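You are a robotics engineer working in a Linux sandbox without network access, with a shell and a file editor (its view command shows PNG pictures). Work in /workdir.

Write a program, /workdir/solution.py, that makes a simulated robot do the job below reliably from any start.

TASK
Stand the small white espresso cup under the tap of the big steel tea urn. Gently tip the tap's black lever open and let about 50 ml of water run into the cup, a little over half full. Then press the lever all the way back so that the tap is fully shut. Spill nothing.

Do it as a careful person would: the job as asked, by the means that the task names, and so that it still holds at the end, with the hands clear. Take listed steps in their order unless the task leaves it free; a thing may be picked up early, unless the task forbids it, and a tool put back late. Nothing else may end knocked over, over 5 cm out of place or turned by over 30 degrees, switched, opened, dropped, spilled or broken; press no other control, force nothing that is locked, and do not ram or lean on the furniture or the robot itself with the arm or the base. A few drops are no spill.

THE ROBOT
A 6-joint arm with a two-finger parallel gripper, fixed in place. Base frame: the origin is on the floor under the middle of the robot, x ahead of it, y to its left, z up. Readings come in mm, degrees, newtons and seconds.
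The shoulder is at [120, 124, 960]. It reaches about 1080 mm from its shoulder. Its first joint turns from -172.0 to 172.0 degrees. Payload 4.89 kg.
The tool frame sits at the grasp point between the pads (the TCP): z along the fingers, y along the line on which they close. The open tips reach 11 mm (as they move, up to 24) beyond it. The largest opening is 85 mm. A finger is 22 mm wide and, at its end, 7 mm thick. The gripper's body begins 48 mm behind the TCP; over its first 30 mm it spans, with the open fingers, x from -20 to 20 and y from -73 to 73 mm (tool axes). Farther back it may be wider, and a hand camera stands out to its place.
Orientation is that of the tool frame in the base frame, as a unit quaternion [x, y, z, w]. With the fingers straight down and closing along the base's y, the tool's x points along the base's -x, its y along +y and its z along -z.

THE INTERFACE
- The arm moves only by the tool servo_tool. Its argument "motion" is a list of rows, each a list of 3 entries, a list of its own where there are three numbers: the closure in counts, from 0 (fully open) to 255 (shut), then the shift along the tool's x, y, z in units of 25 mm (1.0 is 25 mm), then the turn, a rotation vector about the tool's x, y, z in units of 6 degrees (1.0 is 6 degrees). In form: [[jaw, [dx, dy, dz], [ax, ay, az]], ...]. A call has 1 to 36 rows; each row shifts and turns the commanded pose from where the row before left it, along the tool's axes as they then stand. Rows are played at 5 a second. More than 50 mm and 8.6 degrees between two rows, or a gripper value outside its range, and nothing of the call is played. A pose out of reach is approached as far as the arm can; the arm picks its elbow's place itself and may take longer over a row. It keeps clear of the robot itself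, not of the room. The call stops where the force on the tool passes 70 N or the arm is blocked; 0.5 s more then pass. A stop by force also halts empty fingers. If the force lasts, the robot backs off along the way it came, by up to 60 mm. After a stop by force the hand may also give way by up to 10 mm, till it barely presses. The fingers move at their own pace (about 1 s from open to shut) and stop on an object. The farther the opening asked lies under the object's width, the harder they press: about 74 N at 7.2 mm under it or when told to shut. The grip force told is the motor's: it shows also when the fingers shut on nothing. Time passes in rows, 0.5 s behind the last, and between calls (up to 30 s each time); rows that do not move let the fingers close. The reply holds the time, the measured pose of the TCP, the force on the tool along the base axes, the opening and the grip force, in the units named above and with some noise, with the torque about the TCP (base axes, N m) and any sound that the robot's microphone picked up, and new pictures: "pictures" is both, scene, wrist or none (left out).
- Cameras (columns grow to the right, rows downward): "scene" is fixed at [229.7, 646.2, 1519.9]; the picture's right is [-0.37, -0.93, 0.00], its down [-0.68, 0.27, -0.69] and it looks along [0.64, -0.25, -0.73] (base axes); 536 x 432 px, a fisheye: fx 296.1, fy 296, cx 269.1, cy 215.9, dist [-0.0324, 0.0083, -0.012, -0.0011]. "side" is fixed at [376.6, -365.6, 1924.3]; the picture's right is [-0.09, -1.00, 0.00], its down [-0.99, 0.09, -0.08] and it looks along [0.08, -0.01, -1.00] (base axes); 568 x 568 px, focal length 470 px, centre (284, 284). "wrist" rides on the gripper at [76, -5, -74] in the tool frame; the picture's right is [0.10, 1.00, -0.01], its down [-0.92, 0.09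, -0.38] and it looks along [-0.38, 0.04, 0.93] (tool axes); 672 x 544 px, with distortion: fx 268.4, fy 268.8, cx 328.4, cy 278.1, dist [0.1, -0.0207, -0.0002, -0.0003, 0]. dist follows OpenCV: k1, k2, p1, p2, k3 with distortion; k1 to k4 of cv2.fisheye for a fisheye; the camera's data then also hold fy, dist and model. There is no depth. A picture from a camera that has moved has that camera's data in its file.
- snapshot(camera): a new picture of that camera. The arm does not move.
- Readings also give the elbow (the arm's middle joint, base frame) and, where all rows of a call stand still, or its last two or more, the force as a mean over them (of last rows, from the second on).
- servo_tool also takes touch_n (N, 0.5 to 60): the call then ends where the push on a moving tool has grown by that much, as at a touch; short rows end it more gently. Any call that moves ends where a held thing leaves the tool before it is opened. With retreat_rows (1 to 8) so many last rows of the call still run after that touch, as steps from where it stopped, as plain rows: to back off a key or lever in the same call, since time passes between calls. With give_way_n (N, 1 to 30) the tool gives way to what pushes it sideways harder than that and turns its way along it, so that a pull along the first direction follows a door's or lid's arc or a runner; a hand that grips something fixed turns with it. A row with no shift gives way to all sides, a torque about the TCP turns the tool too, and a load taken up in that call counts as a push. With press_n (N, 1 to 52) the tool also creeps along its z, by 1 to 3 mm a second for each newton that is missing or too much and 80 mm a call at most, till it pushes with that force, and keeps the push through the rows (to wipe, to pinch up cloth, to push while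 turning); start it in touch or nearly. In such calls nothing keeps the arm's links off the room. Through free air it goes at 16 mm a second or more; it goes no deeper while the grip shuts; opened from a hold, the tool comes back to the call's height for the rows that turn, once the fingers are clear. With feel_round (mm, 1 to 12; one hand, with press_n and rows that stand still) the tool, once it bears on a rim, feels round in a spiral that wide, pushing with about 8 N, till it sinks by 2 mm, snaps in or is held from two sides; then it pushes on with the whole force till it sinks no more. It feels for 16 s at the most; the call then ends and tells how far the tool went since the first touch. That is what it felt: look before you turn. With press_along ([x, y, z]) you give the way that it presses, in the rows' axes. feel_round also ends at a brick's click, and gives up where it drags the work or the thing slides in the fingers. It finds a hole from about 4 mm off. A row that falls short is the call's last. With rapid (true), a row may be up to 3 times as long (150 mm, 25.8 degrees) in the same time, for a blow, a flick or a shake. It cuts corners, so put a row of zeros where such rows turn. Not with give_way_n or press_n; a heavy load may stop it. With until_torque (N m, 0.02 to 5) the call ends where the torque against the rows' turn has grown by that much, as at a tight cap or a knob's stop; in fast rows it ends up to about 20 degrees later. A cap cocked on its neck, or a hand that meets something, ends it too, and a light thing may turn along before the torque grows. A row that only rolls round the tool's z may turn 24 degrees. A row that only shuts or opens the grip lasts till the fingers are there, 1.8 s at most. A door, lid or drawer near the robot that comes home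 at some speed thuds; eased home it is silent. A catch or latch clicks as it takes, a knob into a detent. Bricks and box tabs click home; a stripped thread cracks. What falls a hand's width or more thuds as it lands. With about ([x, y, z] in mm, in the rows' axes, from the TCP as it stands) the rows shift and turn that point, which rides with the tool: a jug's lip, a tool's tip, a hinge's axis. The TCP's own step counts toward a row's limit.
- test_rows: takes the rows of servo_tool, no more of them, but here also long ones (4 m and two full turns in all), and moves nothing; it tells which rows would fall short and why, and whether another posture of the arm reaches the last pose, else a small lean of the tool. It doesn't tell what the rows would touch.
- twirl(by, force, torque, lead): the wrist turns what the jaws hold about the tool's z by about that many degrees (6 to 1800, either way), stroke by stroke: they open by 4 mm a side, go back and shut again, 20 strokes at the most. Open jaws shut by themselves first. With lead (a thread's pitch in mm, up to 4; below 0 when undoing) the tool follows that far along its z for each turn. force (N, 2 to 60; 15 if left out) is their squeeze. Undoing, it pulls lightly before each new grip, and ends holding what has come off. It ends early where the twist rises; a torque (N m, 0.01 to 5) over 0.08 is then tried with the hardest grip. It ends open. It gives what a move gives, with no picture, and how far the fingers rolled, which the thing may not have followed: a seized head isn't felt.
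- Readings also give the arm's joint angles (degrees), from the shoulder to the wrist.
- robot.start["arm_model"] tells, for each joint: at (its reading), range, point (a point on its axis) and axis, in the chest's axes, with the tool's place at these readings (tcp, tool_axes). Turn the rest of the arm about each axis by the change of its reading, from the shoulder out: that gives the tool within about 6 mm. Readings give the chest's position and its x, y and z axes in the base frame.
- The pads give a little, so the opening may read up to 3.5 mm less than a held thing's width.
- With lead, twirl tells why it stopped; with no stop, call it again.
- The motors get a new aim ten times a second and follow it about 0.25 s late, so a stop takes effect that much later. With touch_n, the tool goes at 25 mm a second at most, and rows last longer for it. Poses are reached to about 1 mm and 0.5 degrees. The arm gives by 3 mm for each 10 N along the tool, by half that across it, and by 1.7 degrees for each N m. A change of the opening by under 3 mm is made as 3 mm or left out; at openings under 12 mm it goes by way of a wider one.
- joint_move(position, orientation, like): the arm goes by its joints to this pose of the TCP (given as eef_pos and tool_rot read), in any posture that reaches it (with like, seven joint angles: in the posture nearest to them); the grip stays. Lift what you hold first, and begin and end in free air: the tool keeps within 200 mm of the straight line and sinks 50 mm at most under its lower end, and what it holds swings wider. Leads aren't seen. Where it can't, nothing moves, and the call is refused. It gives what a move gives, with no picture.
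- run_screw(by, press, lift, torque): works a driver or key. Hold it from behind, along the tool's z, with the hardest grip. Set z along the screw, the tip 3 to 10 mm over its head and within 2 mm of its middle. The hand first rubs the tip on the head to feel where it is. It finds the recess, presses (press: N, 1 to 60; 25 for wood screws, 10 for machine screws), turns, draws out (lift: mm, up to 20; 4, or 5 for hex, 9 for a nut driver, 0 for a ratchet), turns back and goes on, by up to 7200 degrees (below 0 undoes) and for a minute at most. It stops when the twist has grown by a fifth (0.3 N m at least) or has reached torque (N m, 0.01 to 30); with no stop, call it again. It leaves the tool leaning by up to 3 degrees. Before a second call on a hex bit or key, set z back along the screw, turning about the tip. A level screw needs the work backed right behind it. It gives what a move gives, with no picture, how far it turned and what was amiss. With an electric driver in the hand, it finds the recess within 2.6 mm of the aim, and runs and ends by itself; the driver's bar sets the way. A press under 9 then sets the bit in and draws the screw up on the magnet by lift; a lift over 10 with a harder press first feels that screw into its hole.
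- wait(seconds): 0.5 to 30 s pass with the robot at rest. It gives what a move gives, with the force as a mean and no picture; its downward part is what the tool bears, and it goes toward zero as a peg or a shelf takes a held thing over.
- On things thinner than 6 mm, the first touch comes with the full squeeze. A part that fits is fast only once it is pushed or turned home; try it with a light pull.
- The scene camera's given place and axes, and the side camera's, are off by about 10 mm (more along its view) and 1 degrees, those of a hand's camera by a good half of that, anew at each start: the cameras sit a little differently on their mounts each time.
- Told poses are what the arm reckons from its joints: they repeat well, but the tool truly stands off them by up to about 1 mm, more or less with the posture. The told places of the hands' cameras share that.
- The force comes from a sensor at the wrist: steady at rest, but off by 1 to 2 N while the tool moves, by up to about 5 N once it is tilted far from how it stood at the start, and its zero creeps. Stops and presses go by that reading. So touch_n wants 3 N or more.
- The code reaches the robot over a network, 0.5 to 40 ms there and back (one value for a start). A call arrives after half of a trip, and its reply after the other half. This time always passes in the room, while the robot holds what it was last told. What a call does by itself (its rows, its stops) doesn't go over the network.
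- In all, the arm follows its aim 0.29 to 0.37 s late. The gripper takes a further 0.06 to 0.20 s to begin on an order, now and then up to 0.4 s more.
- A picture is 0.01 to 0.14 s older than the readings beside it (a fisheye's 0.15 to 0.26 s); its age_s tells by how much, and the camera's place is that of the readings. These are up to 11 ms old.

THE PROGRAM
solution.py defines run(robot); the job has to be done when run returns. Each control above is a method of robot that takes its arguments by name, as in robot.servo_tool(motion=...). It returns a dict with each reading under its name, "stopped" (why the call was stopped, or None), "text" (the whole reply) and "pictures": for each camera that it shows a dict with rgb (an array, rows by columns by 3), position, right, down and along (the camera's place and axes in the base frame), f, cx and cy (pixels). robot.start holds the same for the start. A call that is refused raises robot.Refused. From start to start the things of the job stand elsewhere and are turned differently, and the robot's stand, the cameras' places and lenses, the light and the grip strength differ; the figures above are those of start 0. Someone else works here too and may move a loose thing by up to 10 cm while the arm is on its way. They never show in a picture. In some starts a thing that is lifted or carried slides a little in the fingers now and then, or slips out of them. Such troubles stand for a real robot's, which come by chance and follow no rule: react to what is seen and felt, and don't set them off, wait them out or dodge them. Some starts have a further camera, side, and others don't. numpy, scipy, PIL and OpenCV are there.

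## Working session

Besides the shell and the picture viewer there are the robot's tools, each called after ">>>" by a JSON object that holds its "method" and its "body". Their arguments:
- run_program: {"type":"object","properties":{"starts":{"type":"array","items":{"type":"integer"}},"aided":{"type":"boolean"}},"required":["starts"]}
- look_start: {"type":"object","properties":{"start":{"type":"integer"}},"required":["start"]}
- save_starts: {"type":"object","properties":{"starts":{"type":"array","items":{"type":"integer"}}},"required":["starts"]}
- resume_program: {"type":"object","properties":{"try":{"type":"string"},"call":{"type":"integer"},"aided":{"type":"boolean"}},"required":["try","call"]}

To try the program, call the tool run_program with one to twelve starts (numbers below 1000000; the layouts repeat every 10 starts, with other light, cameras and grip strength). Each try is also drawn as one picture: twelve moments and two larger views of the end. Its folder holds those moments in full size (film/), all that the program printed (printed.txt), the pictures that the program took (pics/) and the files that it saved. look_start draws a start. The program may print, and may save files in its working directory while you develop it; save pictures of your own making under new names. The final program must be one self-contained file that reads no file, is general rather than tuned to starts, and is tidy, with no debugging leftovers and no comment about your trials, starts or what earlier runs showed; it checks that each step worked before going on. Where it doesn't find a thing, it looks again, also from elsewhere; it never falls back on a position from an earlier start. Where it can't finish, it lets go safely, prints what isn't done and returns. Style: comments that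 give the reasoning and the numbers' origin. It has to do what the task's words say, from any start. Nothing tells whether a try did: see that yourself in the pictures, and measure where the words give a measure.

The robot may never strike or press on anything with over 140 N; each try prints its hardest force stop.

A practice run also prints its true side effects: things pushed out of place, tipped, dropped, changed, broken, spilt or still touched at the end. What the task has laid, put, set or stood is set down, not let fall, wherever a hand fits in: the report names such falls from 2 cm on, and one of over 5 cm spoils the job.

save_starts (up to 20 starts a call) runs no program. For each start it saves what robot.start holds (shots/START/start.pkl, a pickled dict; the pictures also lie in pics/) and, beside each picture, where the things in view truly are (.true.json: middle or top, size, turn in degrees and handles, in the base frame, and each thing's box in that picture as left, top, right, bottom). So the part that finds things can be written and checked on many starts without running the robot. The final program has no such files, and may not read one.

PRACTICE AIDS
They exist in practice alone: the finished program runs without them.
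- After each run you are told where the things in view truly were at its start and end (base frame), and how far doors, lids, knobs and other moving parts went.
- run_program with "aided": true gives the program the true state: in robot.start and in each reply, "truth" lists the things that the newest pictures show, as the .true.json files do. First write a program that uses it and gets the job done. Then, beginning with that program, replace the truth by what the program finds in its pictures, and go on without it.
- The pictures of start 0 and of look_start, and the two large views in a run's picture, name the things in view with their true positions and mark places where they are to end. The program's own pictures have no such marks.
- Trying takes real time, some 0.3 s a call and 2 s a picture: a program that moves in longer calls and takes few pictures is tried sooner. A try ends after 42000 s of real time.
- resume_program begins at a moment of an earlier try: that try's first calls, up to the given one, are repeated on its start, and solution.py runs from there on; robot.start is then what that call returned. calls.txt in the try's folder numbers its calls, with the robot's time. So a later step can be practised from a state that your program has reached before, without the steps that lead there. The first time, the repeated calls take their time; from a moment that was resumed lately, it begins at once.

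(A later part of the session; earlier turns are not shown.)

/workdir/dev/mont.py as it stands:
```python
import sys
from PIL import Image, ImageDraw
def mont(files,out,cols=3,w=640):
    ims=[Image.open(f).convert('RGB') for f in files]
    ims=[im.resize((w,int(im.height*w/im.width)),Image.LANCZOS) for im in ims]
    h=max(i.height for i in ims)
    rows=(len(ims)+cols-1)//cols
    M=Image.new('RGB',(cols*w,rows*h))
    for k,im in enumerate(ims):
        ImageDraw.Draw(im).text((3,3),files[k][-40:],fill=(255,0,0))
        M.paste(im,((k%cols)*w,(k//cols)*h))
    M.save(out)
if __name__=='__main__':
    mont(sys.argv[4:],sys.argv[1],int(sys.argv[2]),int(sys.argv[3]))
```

View /workdir/dev/m_wrist.png

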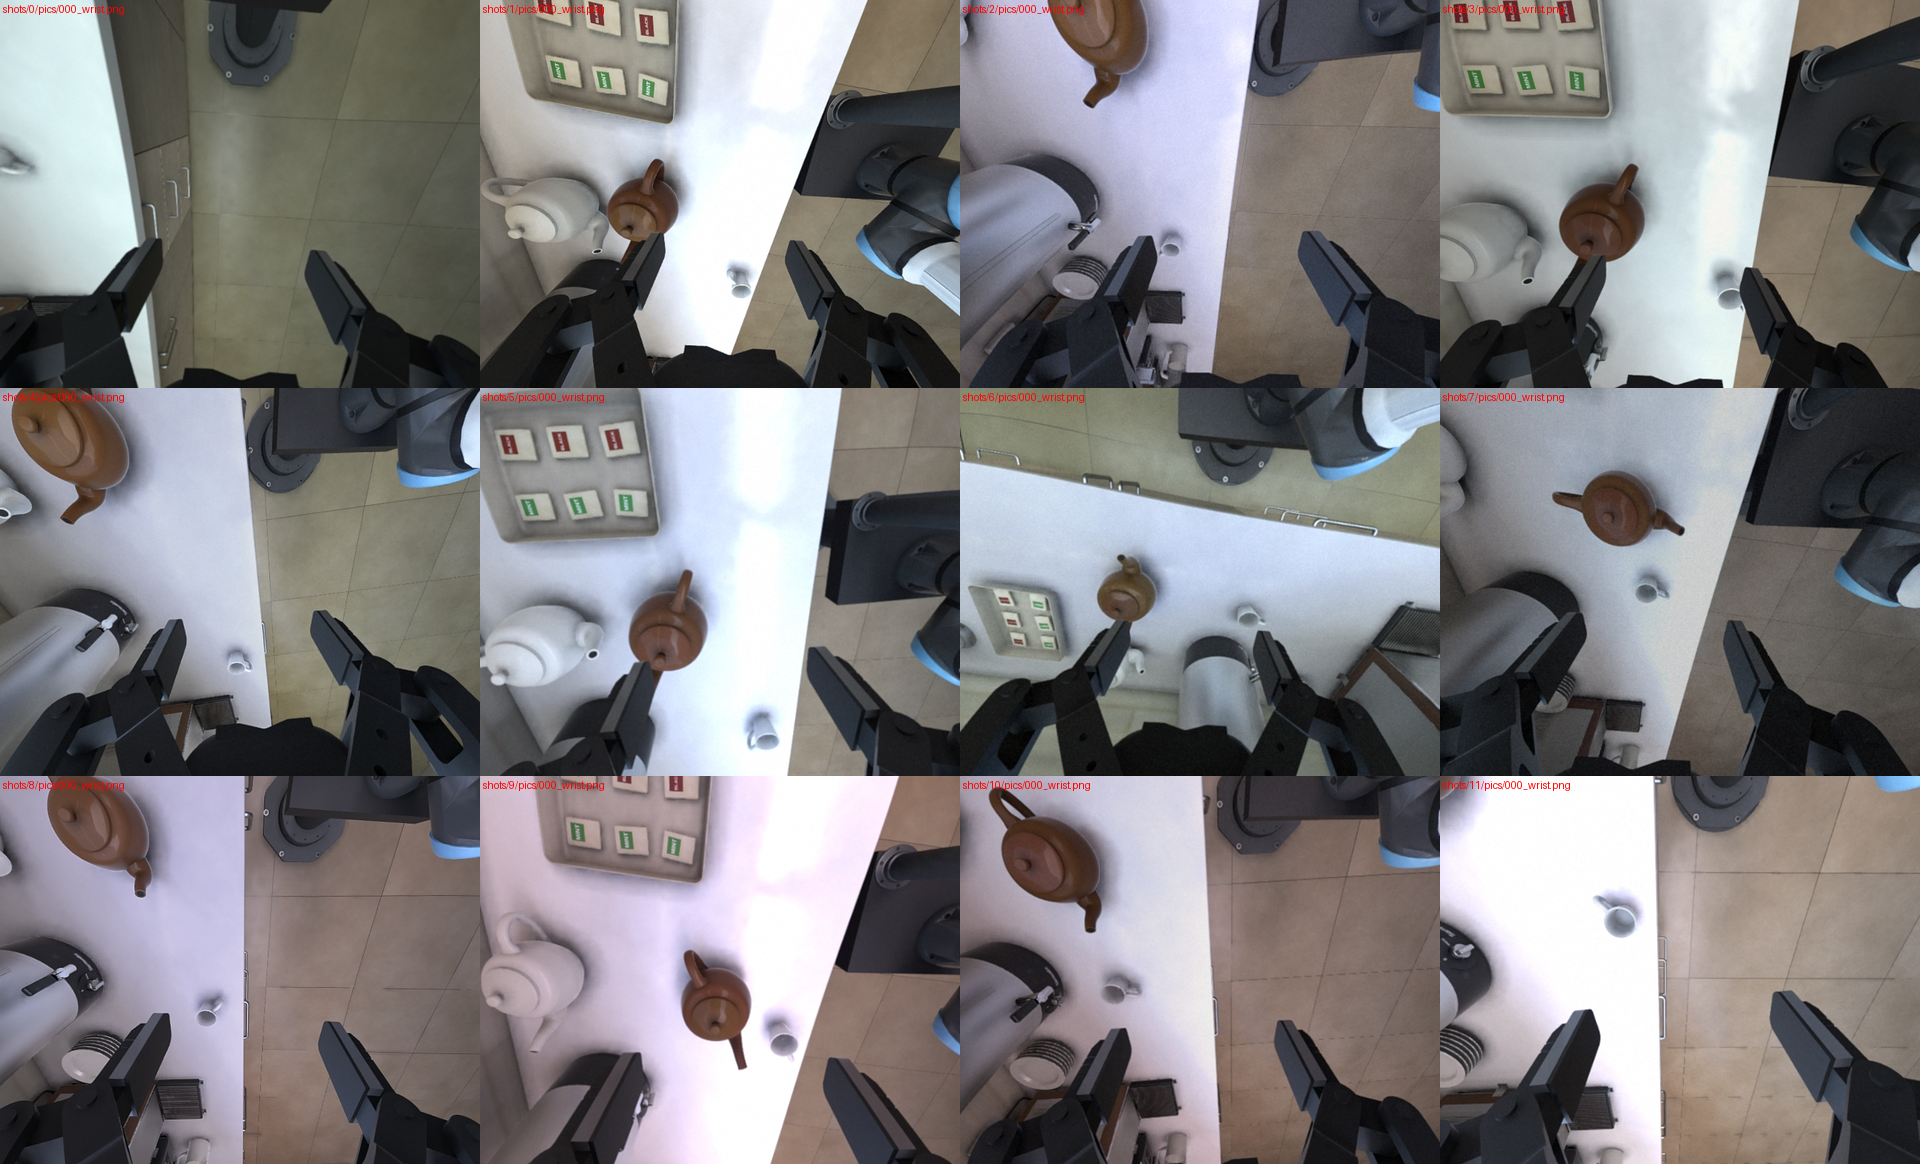

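View /workdir/dev/m_scene.png

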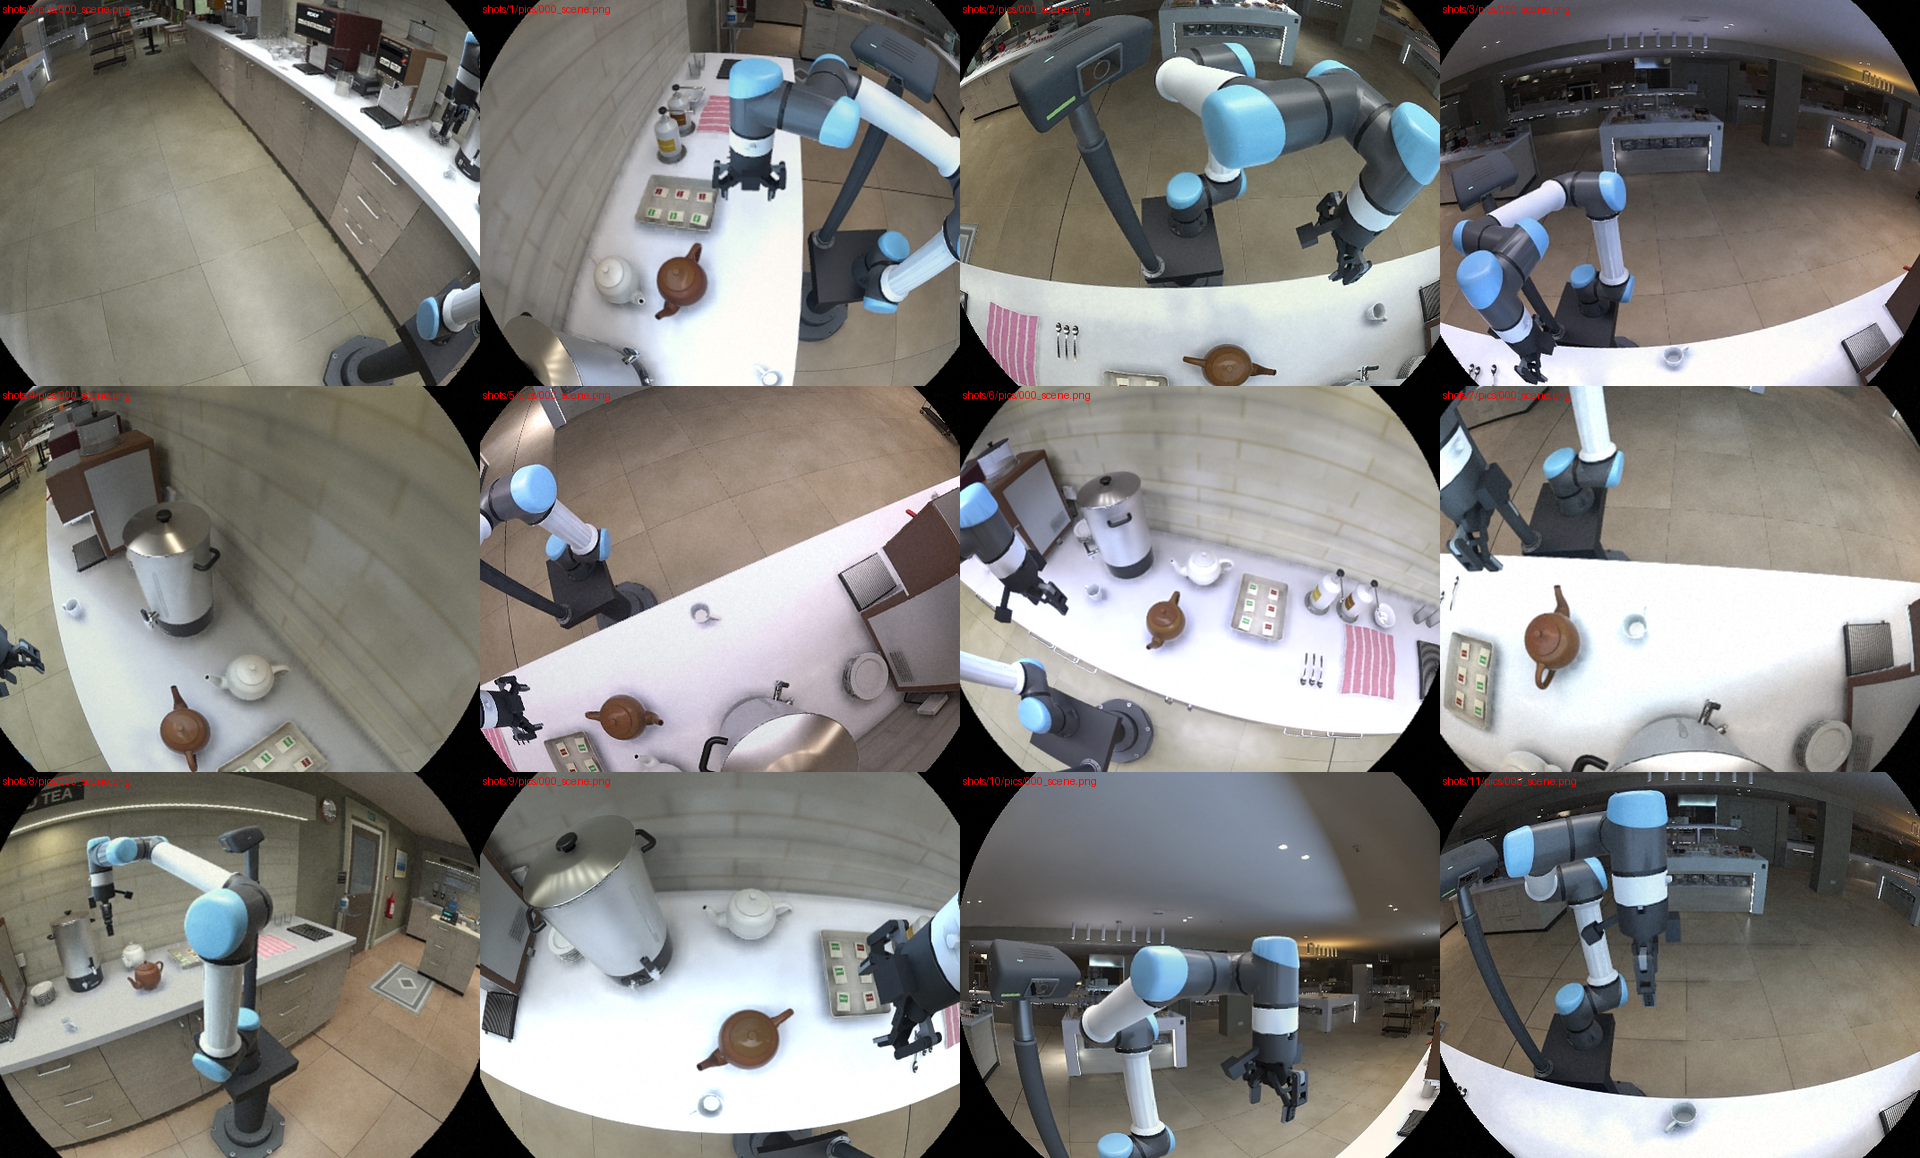

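View /workdir/dev/m_side.png

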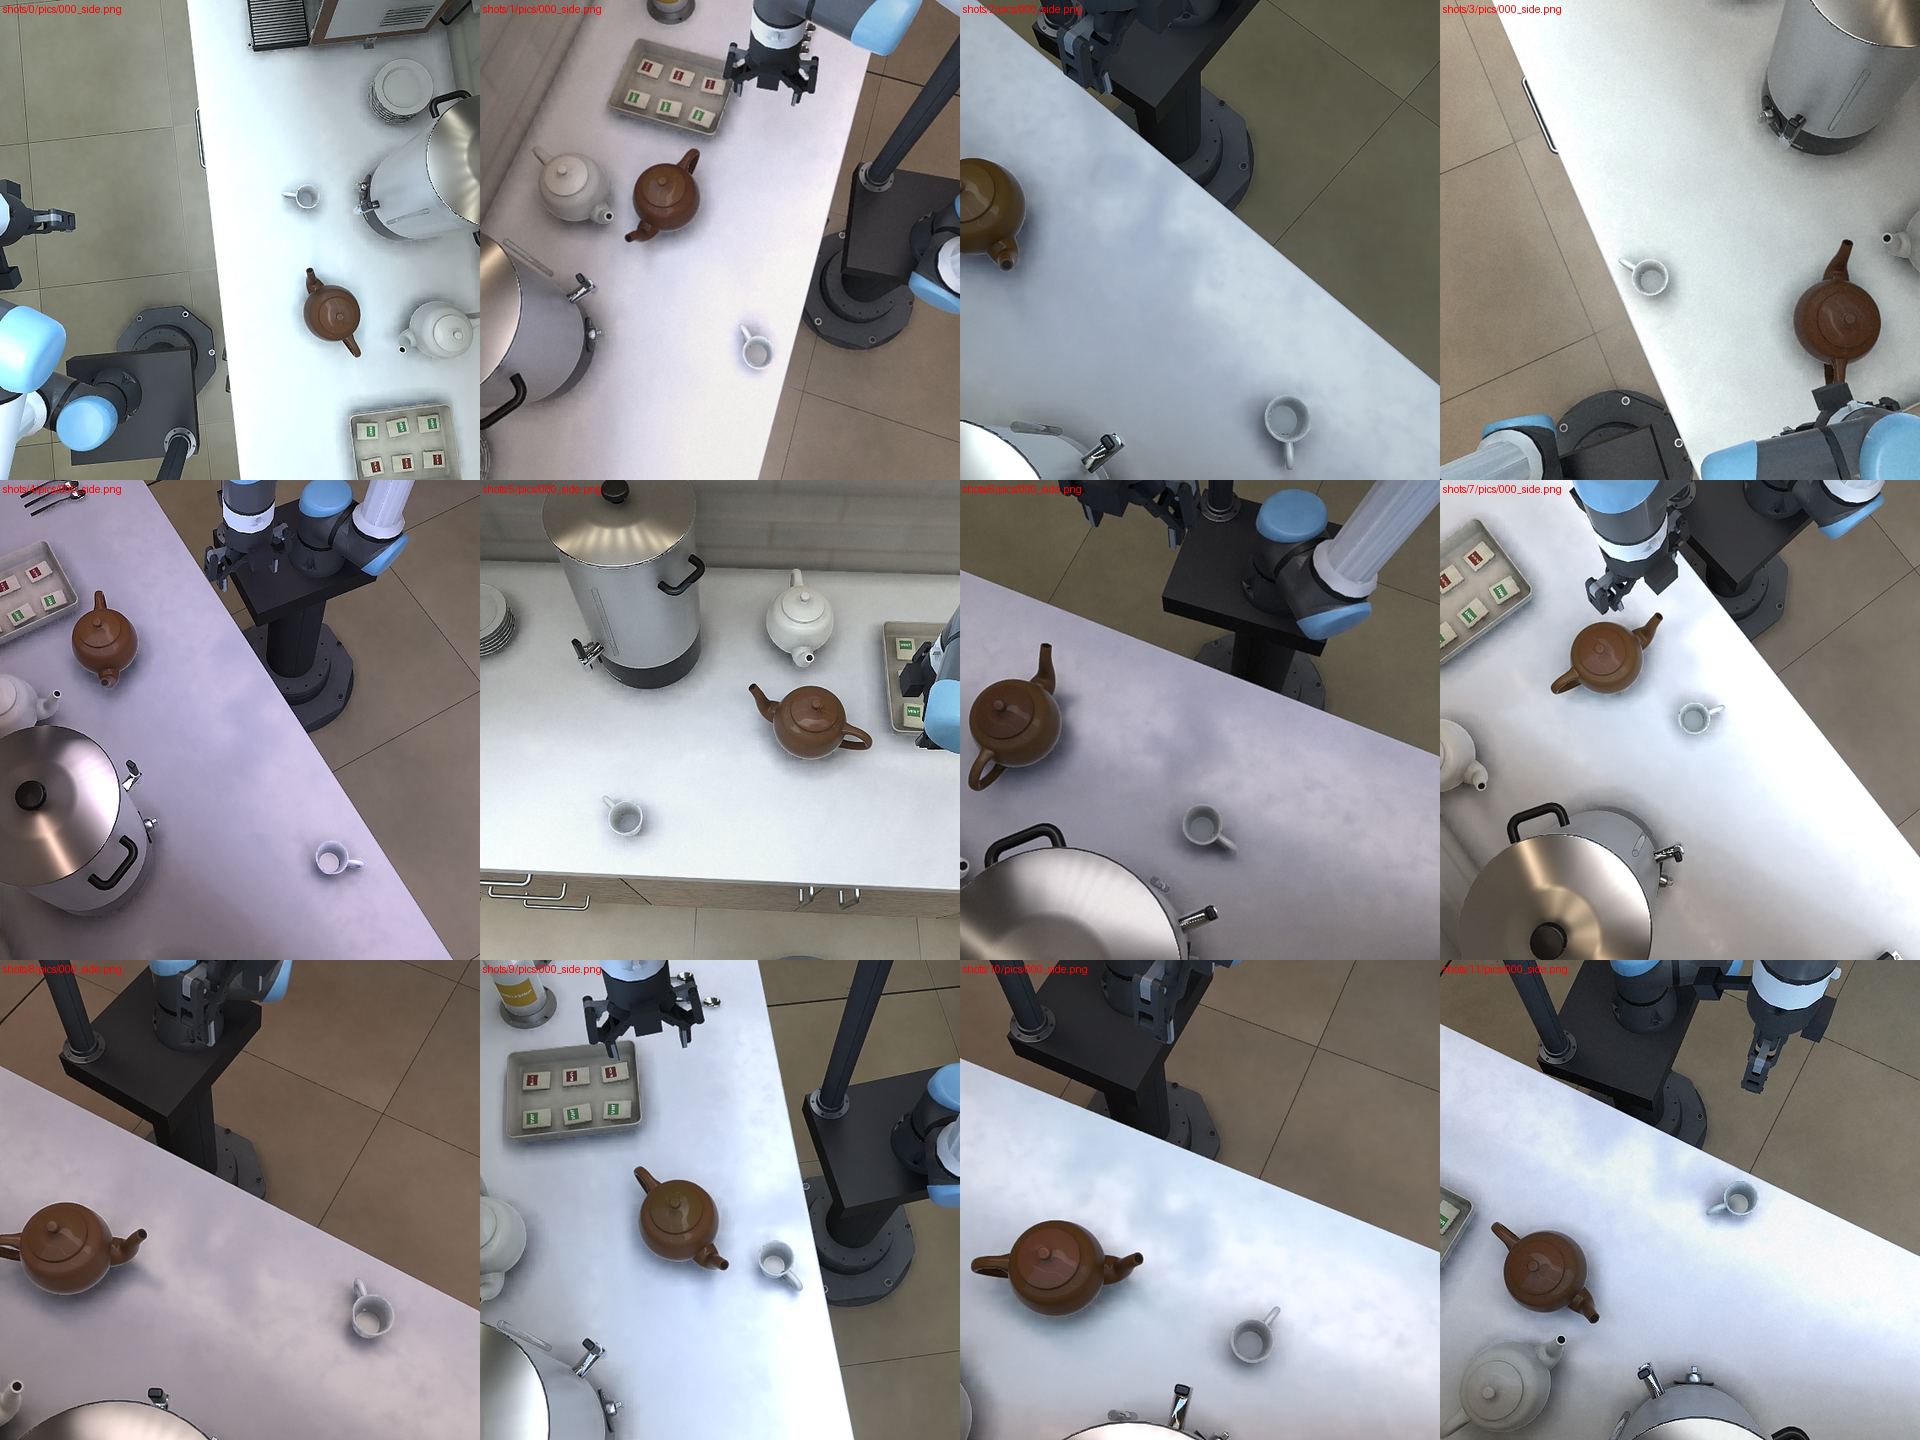

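>>> {"method": "look_start", "body": {"start": 9}}

```text
t: 0.0
eef_pos: [32.4, -545.2, 1261.9]
tool_rot: [0.0, 1.0, 0.0, 0.0]
ft_force: [0.0, 0.0, 0.0]
torque: [0.0, 0.0, 0.0]
width: 85.2
gripper_force: 0.0
joint angles: [-107.1, 7.7, 0.0, 64.0, 71.7, 90.0, -107.1]
elbow: [49.9, -57.1, 1381.0]
chest position: [0.1, 0.0, 960.0]
chest axes: [[1.0, 0.0002, 0.0], [-0.0002, 1.0, 0.0], [0.0, 0.0, 1.0]]
pictures: runs/002_start9/pics/000_scene.png, runs/002_start9/pics/000_wrist.png, runs/002_start9/pics/000_side.png
```

```bash
cd /workdir; cat > dev/crop.py <<'E'
import sys
from PIL import Image
f,out=sys.argv[1:3]; x0,y0,x1,y1,s=map(int,sys.argv[3:8])
im=Image.open(f).convert('RGB').crop((x0,y0,x1,y1)); im.resize((im.width*s,im.height*s),Image.BICUBIC).save(out)
E
python3 dev/crop.py shots/5/pics/000_side.png dev/c.png 50 0 300 270 4
```

```text
(no output)
```

View /workdir/dev/c.png

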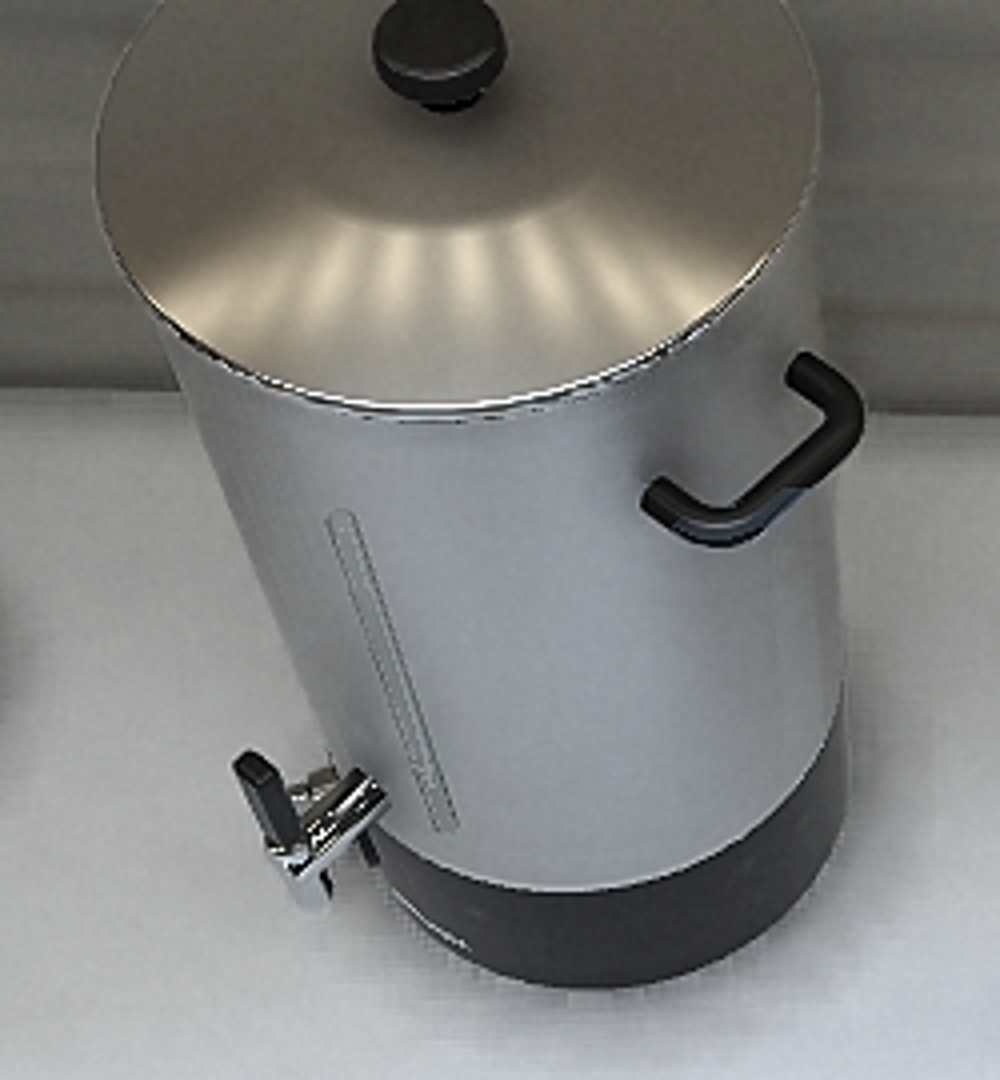

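```bash
cd /workdir; cat > dev/base.py <<'E'
import math, pickle, time
import cv2
import numpy as np
from scipy.spatial.transform import Rotation as Rot

UP=np.array([0,0,1.])
def unit(v):
    v=np.asarray(v,float); return v/np.linalg.norm(v)
def frame(yaw,pitch,roll=0.):
    """tool z heads along yaw, pitched down by pitch; camera (tool x) on top."""
    y,p=math.radians(yaw),math.radians(pitch)
    h=np.array([math.cos(y),math.sin(y),0])
    z=h*math.cos(p)-UP*math.sin(p); x=h*math.sin(p)+UP*math.cos(p)
    R=np.column_stack([x,np.cross(z,x),z])
    return R@Rot.from_euler('z',roll,degrees=True).as_matrix()
class Arm:
    def __init__(s,robot):
        s.r=robot; s.last=robot.start; s.jaw=0; s.log=[]
        w=robot.start['pictures'].get('wrist') or robot.snapshot(camera='wrist')['pictures']['wrist']
        p,R=s.pose()
        s.cp=R.T@(w['position']-p); s.cR=R.T@np.column_stack([w['right'],w['down'],w['along']])
    def pose(s):
        return np.array(s.last['eef_pos'],float),Rot.from_quat(s.last['tool_rot']).as_matrix()
    def rows(s,way,step=40,turn=7,jaw=None):
        p,R=s.pose(); rows=[]
        if jaw is not None: s.jaw=jaw
        for p1,R1 in way:
            p1=np.asarray(p1,float)
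            rv=Rot.from_matrix(R.T@R1).as_rotvec(degrees=True)
            n=max(1,math.ceil(max(np.linalg.norm(p1-p)/step,np.linalg.norm(rv)/turn)))
            d=(p1-p)/n
            for k in range(n):
                rows.append([s.jaw,(R.T@d/25).tolist(),(rv/n/6).tolist()])
                R=R@Rot.from_rotvec(rv/n,degrees=True).as_matrix()
            p=p1
        return rows
    def go(s,p,R,step=40,turn=7,jaw=None,**kw):
        rows=s.rows([(p,R)],step,turn,jaw)
        while rows:
            s.last=s.r.servo_tool(motion=rows[:36],**kw); rows=rows[36:]
            if s.last['stopped']: print('STOP',s.last['stopped']); break
        q,Q=s.pose()
        print('go',np.round(p,1),'err',np.round(q-p,1),round(Rot.from_matrix(Q.T@R).magnitude()*57.3,2),s.last['joint angles'],s.last['ft_force'],s.last['t'])
        return s.last
    def view_pose(s,target,yaw,pitch,dist,roll=0):
        R=frame(yaw,pitch,roll)
        along=R@s.cR@unit([0,-0.15,1])
        return np.asarray(target)-along*dist-R@s.cp,R
    def snap(s,tag='',cam='wrist'):
        r=s.r.snapshot(camera=cam)
        s.log.append((tag,r)); pickle.dump(s.log,open('log.pkl','wb'))
        return r
E
cat > dev/e1.py <<'E'
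def run(robot):
    a=Arm(robot)
    print(robot.start.get('truth'))
    piv=np.array([490,-666,1028.]); n=unit([-0.21,0.98,0]); yaw=math.degrees(math.atan2(-n[1],-n[0]))
    cup=np.array([543,-561,938.])
    p,R=a.pose()
    a.go([400,-300,1290],frame(-20,80))
    for tgt,dy,pi,d in [(piv,0,30,450),(piv,0,20,300),(piv,0,10,200),(piv,45,10,200),(piv,60,10,200),(piv,-45,10,200),(piv,0,50,220),(cup,0,60,250),(cup,0,30,200),(cup,60,10,200)]:
        p,R=a.view_pose(tgt,yaw+dy,pi,d)
        print(robot.test_rows(motion=a.rows([(p,R)])[:36])['text'])
        a.go(p,R); r=a.snap(); print(r['text']); print(r.keys()); print(r.get('truth'))
E
cat dev/base.py dev/e1.py > solution.py
```

```text
(no output)
```

>>> {"method": "run_program", "body": {"starts": [10], "aided": true}}

```text
start 10: the program ran to its end; ended at 20 s after 31 calls; force stops 0; side effects: none; picture: runs/003_start10/film.png
truly, at the start (base frame, mm): espresso cup middle [547.0, -543.0, 910.0], turned 75.0 degrees; teapot lid middle [249.0, -589.0, 1010.0], turned -154.0 degrees; tea urn tap lever middle [490.0, -666.0, 1053.0], turned to 0.0 degrees (shut 0.0, open 60.0); teapot middle [252.0, -587.0, 941.0], turned -154.0 degrees
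truly, at the end (base frame, mm): espresso cup middle [547.0, -543.0, 910.0], turned 75.0 degrees; tea urn tap lever middle [490.0, -666.0, 1053.0], turned to 0.0 degrees (shut 0.0, open 60.0); tea urn heat dial middle [557.0, -699.0, 933.0], turned to 180.0 degrees (shut 180.0, open 0.0); teapot middle [252.0, -587.0, 941.0], turned -154.0 degrees; teapot lid middle [249.0, -589.0, 1010.0], turned -154.0 degrees; tea urn middle [517.0, -791.0, 1075.0], turned -168.0 degrees
truly, parts that move: tea urn tap lever turns from 0 (shut) to 60 (open) degrees: 0 at the start, 0 to 0 on the way, 0 at the end; tea urn heat dial turns from 180 (shut) to 0 (open) degrees: 180 at the start, 180 to 180 on the way, 180 at the end
ndles': [[490.0, -666.0, 1065.0]], 'moves': 'turns', 'axis': [-0.98, -0.21, 0.0], 'pivot': [490.0, -666.0, 1028.0], 'now': 0.0, 'shut_open': [0.0, 60.0]}, {'name': 'tea urn heat dial', 'centre': [557.0, -699.0, 933.0], 'handles': [[557.0, -701.0, 933.0]], 'moves': 'turns', 'axis': [0.29, 0.96, 0.0], 'pivot': [554.0, -709.0, 933.0], 'now': 180.0, 'shut_open': [180.0, 0.0]}, {'name': 'teapot', 'centre': [252.0, -587.0, 941.0], 'size': [248.0, 138.0, 116.0], 'yaw': -154.0, 'tilt': 0, 'foot_top_z': [883.0, 999.0], 'handles': [[145.0, -639.0, 950.0]]}, {'name': 'teapot lid', 'centre': [249.0, -589.0, 1010.0], 'size': [84.0, 84.0, 39.0], 'yaw': -154.0, 'tilt': 0, 'foot_top_z': [990.0, 1029.0], 'handles': [[249.0, -589.0, 1025.0]]}, {'name': 'tea urn', 'centre': [517.0, -791.0, 1075.0], 'size': [305.0, 274.0, 383.0], 'yaw': -168.0, 'tilt': 0, 'foot_top_z': [883.0, 1266.0], 'handles': [[384.0, -845.0, 1212.0], [660.0, -786.0, 1212.0]]}]
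would fall short: row 3, 4, 5, 6, 7, 8, 9 (row 3: joint 6 at its end (1 is at the shoulder); short by 8.0 mm and 4.0 degrees; another posture of the arm reaches the last pose)
go [ 438.2 -516.5  938.4] err [68.3 44.9 27.8] 46.06 [-57.3, 29.6, 0.0, 125.2, 220.6, 93.1, -175.4] [-1.1, -1.7, 0.7] 19.7
taken
dict_keys(['stopped', 'text', 'taken', 'truth', 'pictures'])
[{'name': 'espresso cup', 'centre': [547.0, -543.0, 910.0], 'size': [97.0, 59.0, 54.0], 'yaw': 75.0, 'tilt': 0, 'foot_top_z': [883.0, 938.0], 'handles': [[558.0, -503.0, 914.0]]}, {'name': 'tea urn tap lever', 'centre': [490.0, -666.0, 1053.0], 'handles': [[490.0, -666.0, 1065.0]], 'moves': 'turns', 'axis': [-0.98, -0.21, 0.0], 'pivot': [490.0, -666.0, 1028.0], 'now': 0.0, 'shut_open': [0.0, 60.0]}, {'name': 'tea urn heat dial', 'centre': [557.0, -699.0, 933.0], 'handles': [[557.0, -701.0, 933.0]], 'moves': 'turns', 'axis': [0.29, 0.96, 0.0], 'pivot': [554.0, -709.0, 933.0], 'now': 180.0, 'shut_open': [180.0, 0.0]}, {'name': 'teapot', 'centre': [252.0, -587.0, 941.0], 'size': [248.0, 138.0, 116.0], 'yaw': -154.0, 'tilt': 0, 'foot_top_z': [883.0, 999.0], 'handles': [[145.0, -639.0, 950.0]]}, {'name': 'teapot lid', 'centre': [249.0, -589.0, 1010.0], 'size': [84.0, 84.0, 39.0], 'yaw': -154.0, 'tilt': 0, 'foot_top_z': [990.0, 1029.0], 'handles': [[249.0, -589.0, 1025.0]]}, {'name': 'tea urn', 'centre': [517.0, -791.0, 1075.0], 'size': [305.0, 274.0, 383.0], 'yaw': -168.0, 'tilt': 0, 'foot_top_z': [883.0, 1266.0], 'handles': [[384.0, -845.0, 1212.0], [660.0, -786.0, 1212.0]]}]
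```

```bash
cd /workdir; ls runs/003_start10 runs/003_start10/pics; grep -v "^\[{" runs/003_start10/printed.txt | grep -v "^taken\|dict_keys"; cat runs/003_start10/calls.txt | cut -c1-200 | head -20
```

```text
runs/003_start10:
calls.txt
film
film.png
log.pkl
pics
printed.txt
solution.py

runs/003_start10/pics:
000_scene.json
000_scene.png
000_side.json
000_side.png
000_wrist.json
000_wrist.png
005_wrist.json
005_wrist.png
008_wrist.json
008_wrist.png
011_wrist.json
011_wrist.png
014_wrist.json
014_wrist.png
017_wrist.json
017_wrist.png
021_wrist.json
021_wrist.png
024_wrist.json
024_wrist.png
027_wrist.json
027_wrist.png
031_wrist.json
031_wrist.png
034_wrist.json
034_wrist.png
go [ 400 -300 1290] err [-17.9 -10.3   1.3] 47.23 [-62.9, -10.2, 0.0, 79.5, 77.1, 87.3, -175.5] [-0.6, -0.8, -0.1] 4.0
every row is in reach
go [ 451.6 -397.2 1255.2] err [0.4 0.6 0.3] 0.1 [-48.5, -8.6, 0.0, 111.5, 159.6, 115.2, -164.3] [-1.1, -1.1, 0.1] 6.2
every row is in reach
go [ 463.6 -477.9 1110.7] err [ 0.  -0.2  0.6] 0.17 [-53.6, 13.3, 0.0, 120.7, 202.4, 112.7, -171.3] [-0.7, -1.1, 0.8] 7.8
every row is in reach
go [ 476.1 -553.  1028.4] err [ 0.3 -0.6  0.2] 0.87 [-57.0, 35.1, 0.0, 113.3, 227.4, 110.8, -175.3] [-1.3, -1.6, 0.2] 9.2
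would fall short: row 1, 3, 5, 7 (row 1: joint 6 at its end (1 is at the shoulder); short by 7.0 mm and 4.0 degrees; another posture of the arm reaches the last pose)
go [ 400.3 -595.9 1028.4] err [72.2 40.  -0.5] 42.54 [-59.0, 34.6, 0.0, 114.7, 228.6, 105.9, -175.5] [-1.3, -1.0, 0.0] 10.0
would fall short: row 2, 4, 6, 8 (row 2: joint 6 at its end (1 is at the shoulder); short by 14.0 mm and 7.0 degrees; another posture of the arm reaches the last pose)
go [ 385.2 -621.5 1028.4] err [78.  58.7 -0.1] 51.83 [-63.7, 33.6, 0.0, 116.9, 230.3, 95.1, -175.3] [-1.2, -1.9, 0.8] 11.0
would fall short: row 8 (row 8: the arm would meet the robot's body; short by 12.0 mm and 7.0 degrees; no clear posture reaches the last pose from here; it does with the tool turned by [-1.0, -2.0, 15.0] degrees about the base axes)
go [ 560.1 -576.3 1028.4] err [-12.1   2.4   0.5] 6.94 [-42.4, 49.5, 0.0, 79.8, 186.9, 160.8, -148.5] [-0.3, 0.1, -0.5] 13.2
every row is in reach
go [ 480.9 -572.  1119.8] err [ 0.2 -0.7 -1. ] 0.46 [-60.6, 14.9, 0.0, 94.4, 147.9, 101.3, -166.4] [-0.7, -0.8, -0.1] 15.5
every row is in reach
go [ 537.3 -478.1 1074.1] err [-0.3  1.2  0.4] 0.26 [-51.9, 14.1, 0.0, 95.8, 137.2, 102.5, -157.2] [-0.4, -1.2, 0.1] 16.8
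every row is in reach
go [ 530.6 -454.8  977.1] err [ 0.4 -0.5  0.9] 0.38 [-46.3, 27.3, 0.0, 117.8, 200.9, 116.6, -162.9] [-1.0, -1.2, 0.4] 18.4
would fall short: row 3, 4, 5, 6, 7, 8, 9 (row 3: joint 6 at its end (1 is at the shoulder); short by 8.0 mm and 4.0 degrees; another posture of the arm reaches the last pose)
go [ 438.2 -516.5  938.4] err [68.3 44.9 27.8] 46.06 [-57.3, 29.6, 0.0, 125.2, 220.6, 93.1, -175.4] [-1.1, -1.7, 0.7] 19.7
1 4.0 s servo_tool
2 4.0 s test_rows
3 6.2 s servo_tool
4 6.2 s snapshot
5 6.2 s test_rows
6 7.8 s servo_tool
7 7.8 s snapshot
8 7.9 s test_rows
9 9.2 s servo_tool
10 9.2 s snapshot
11 9.2 s test_rows
12 10.0 s servo_tool
13 10.0 s snapshot
14 10.0 s test_rows
15 11.0 s servo_tool
16 11.0 s snapshot
17 11.1 s test_rows
18 13.2 s servo_tool
19 13.2 s snapshot
20 13.3 s test_rows
```

View /workdir/runs/003_start10/film.png

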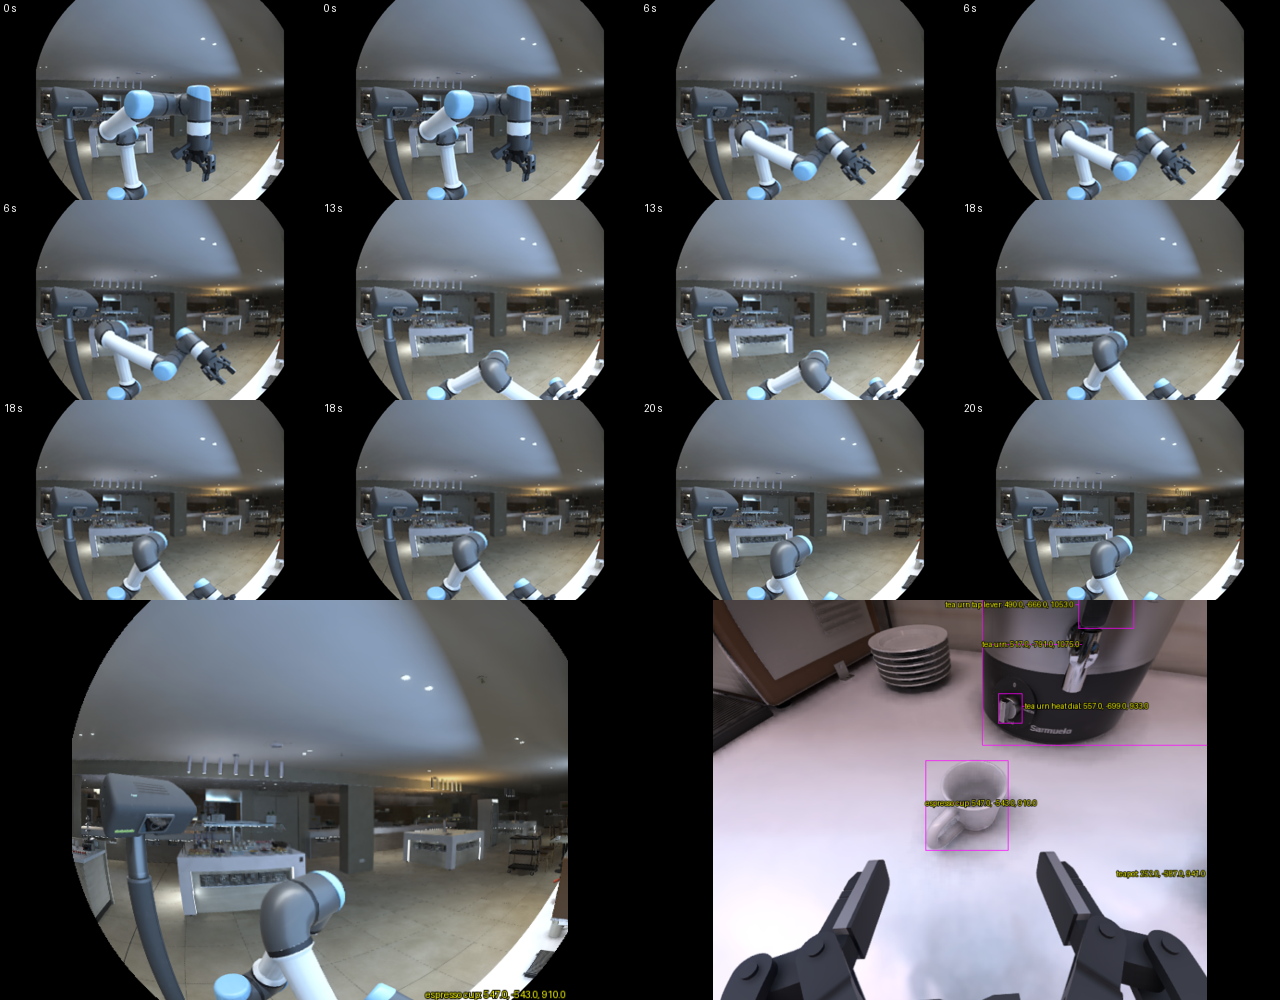

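```bash
cd /workdir; python3 dev/mont.py dev/m.png 3 672 runs/003_start10/pics/0{05,08,11,14,17,21,24,27,31}_wrist.png
```

```text
(no output)
```

View /workdir/dev/m.png

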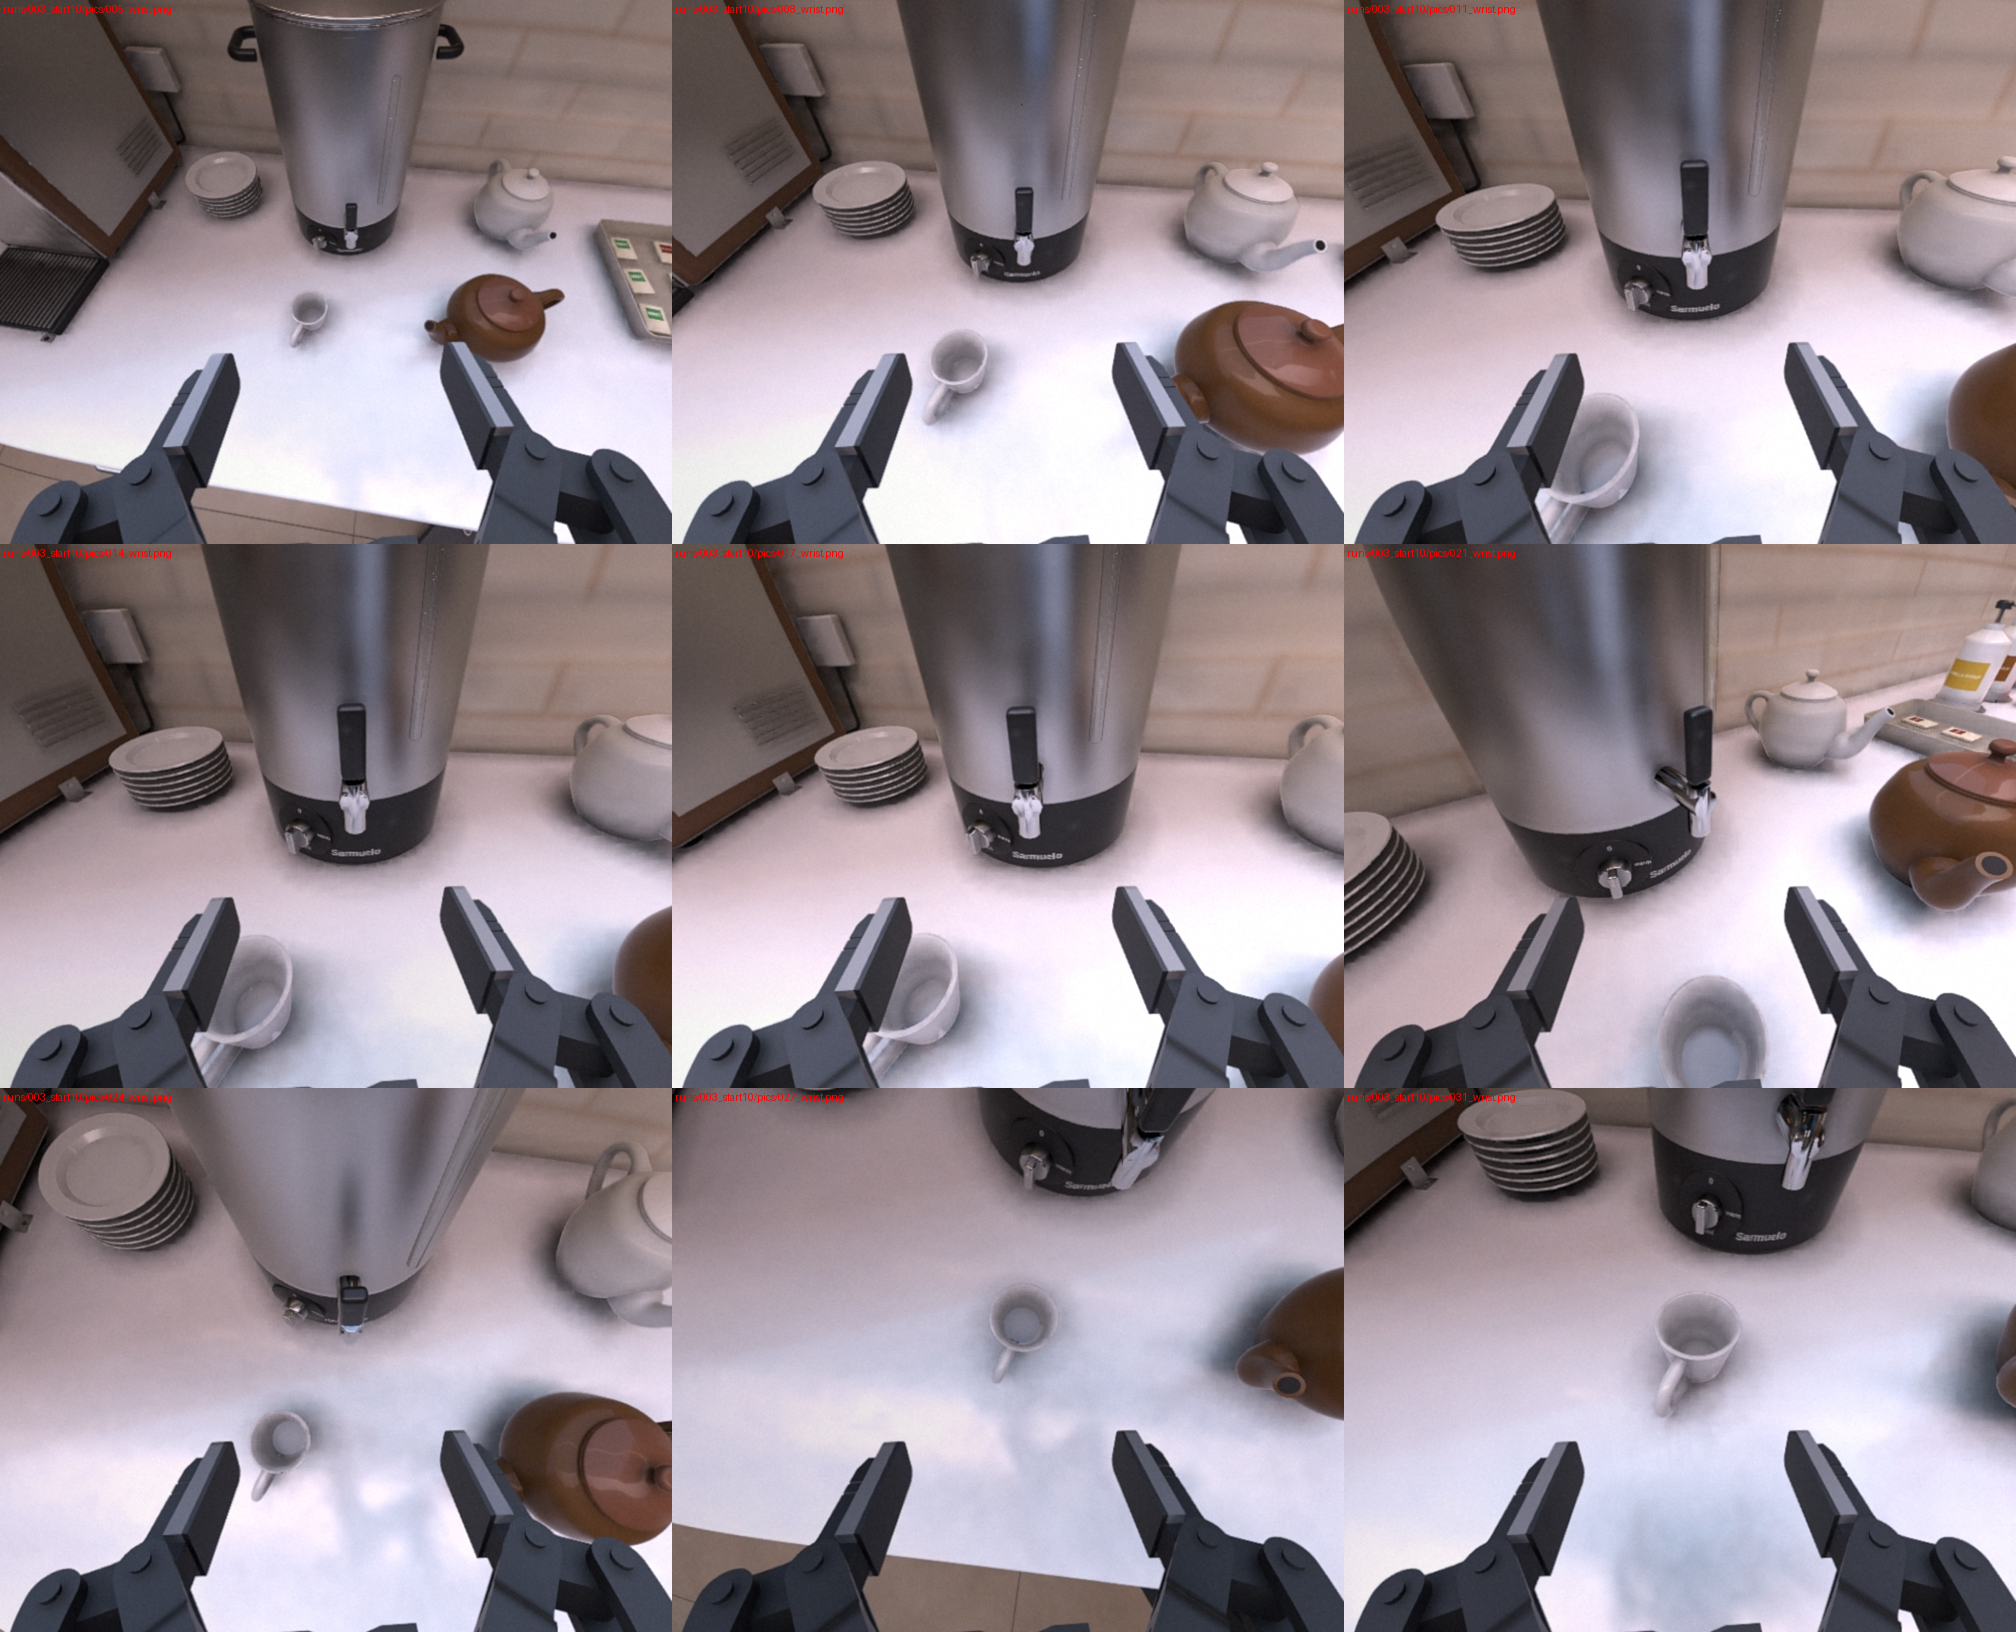

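```bash
cd /workdir; python3 dev/crop.py runs/003_start10/pics/021_wrist.png dev/c1.png 270 140 410 320 6; python3 dev/crop.py runs/003_start10/pics/011_wrist.png dev/c2.png 280 140 420 320 6; python3 dev/crop.py runs/003_start10/pics/034_wrist.png dev/c3.png 275 190 415 370 6; python3 dev/mont.py dev/m.png 3 640 dev/c1.png dev/c2.png dev/c3.png
```

```text
(no output)
```

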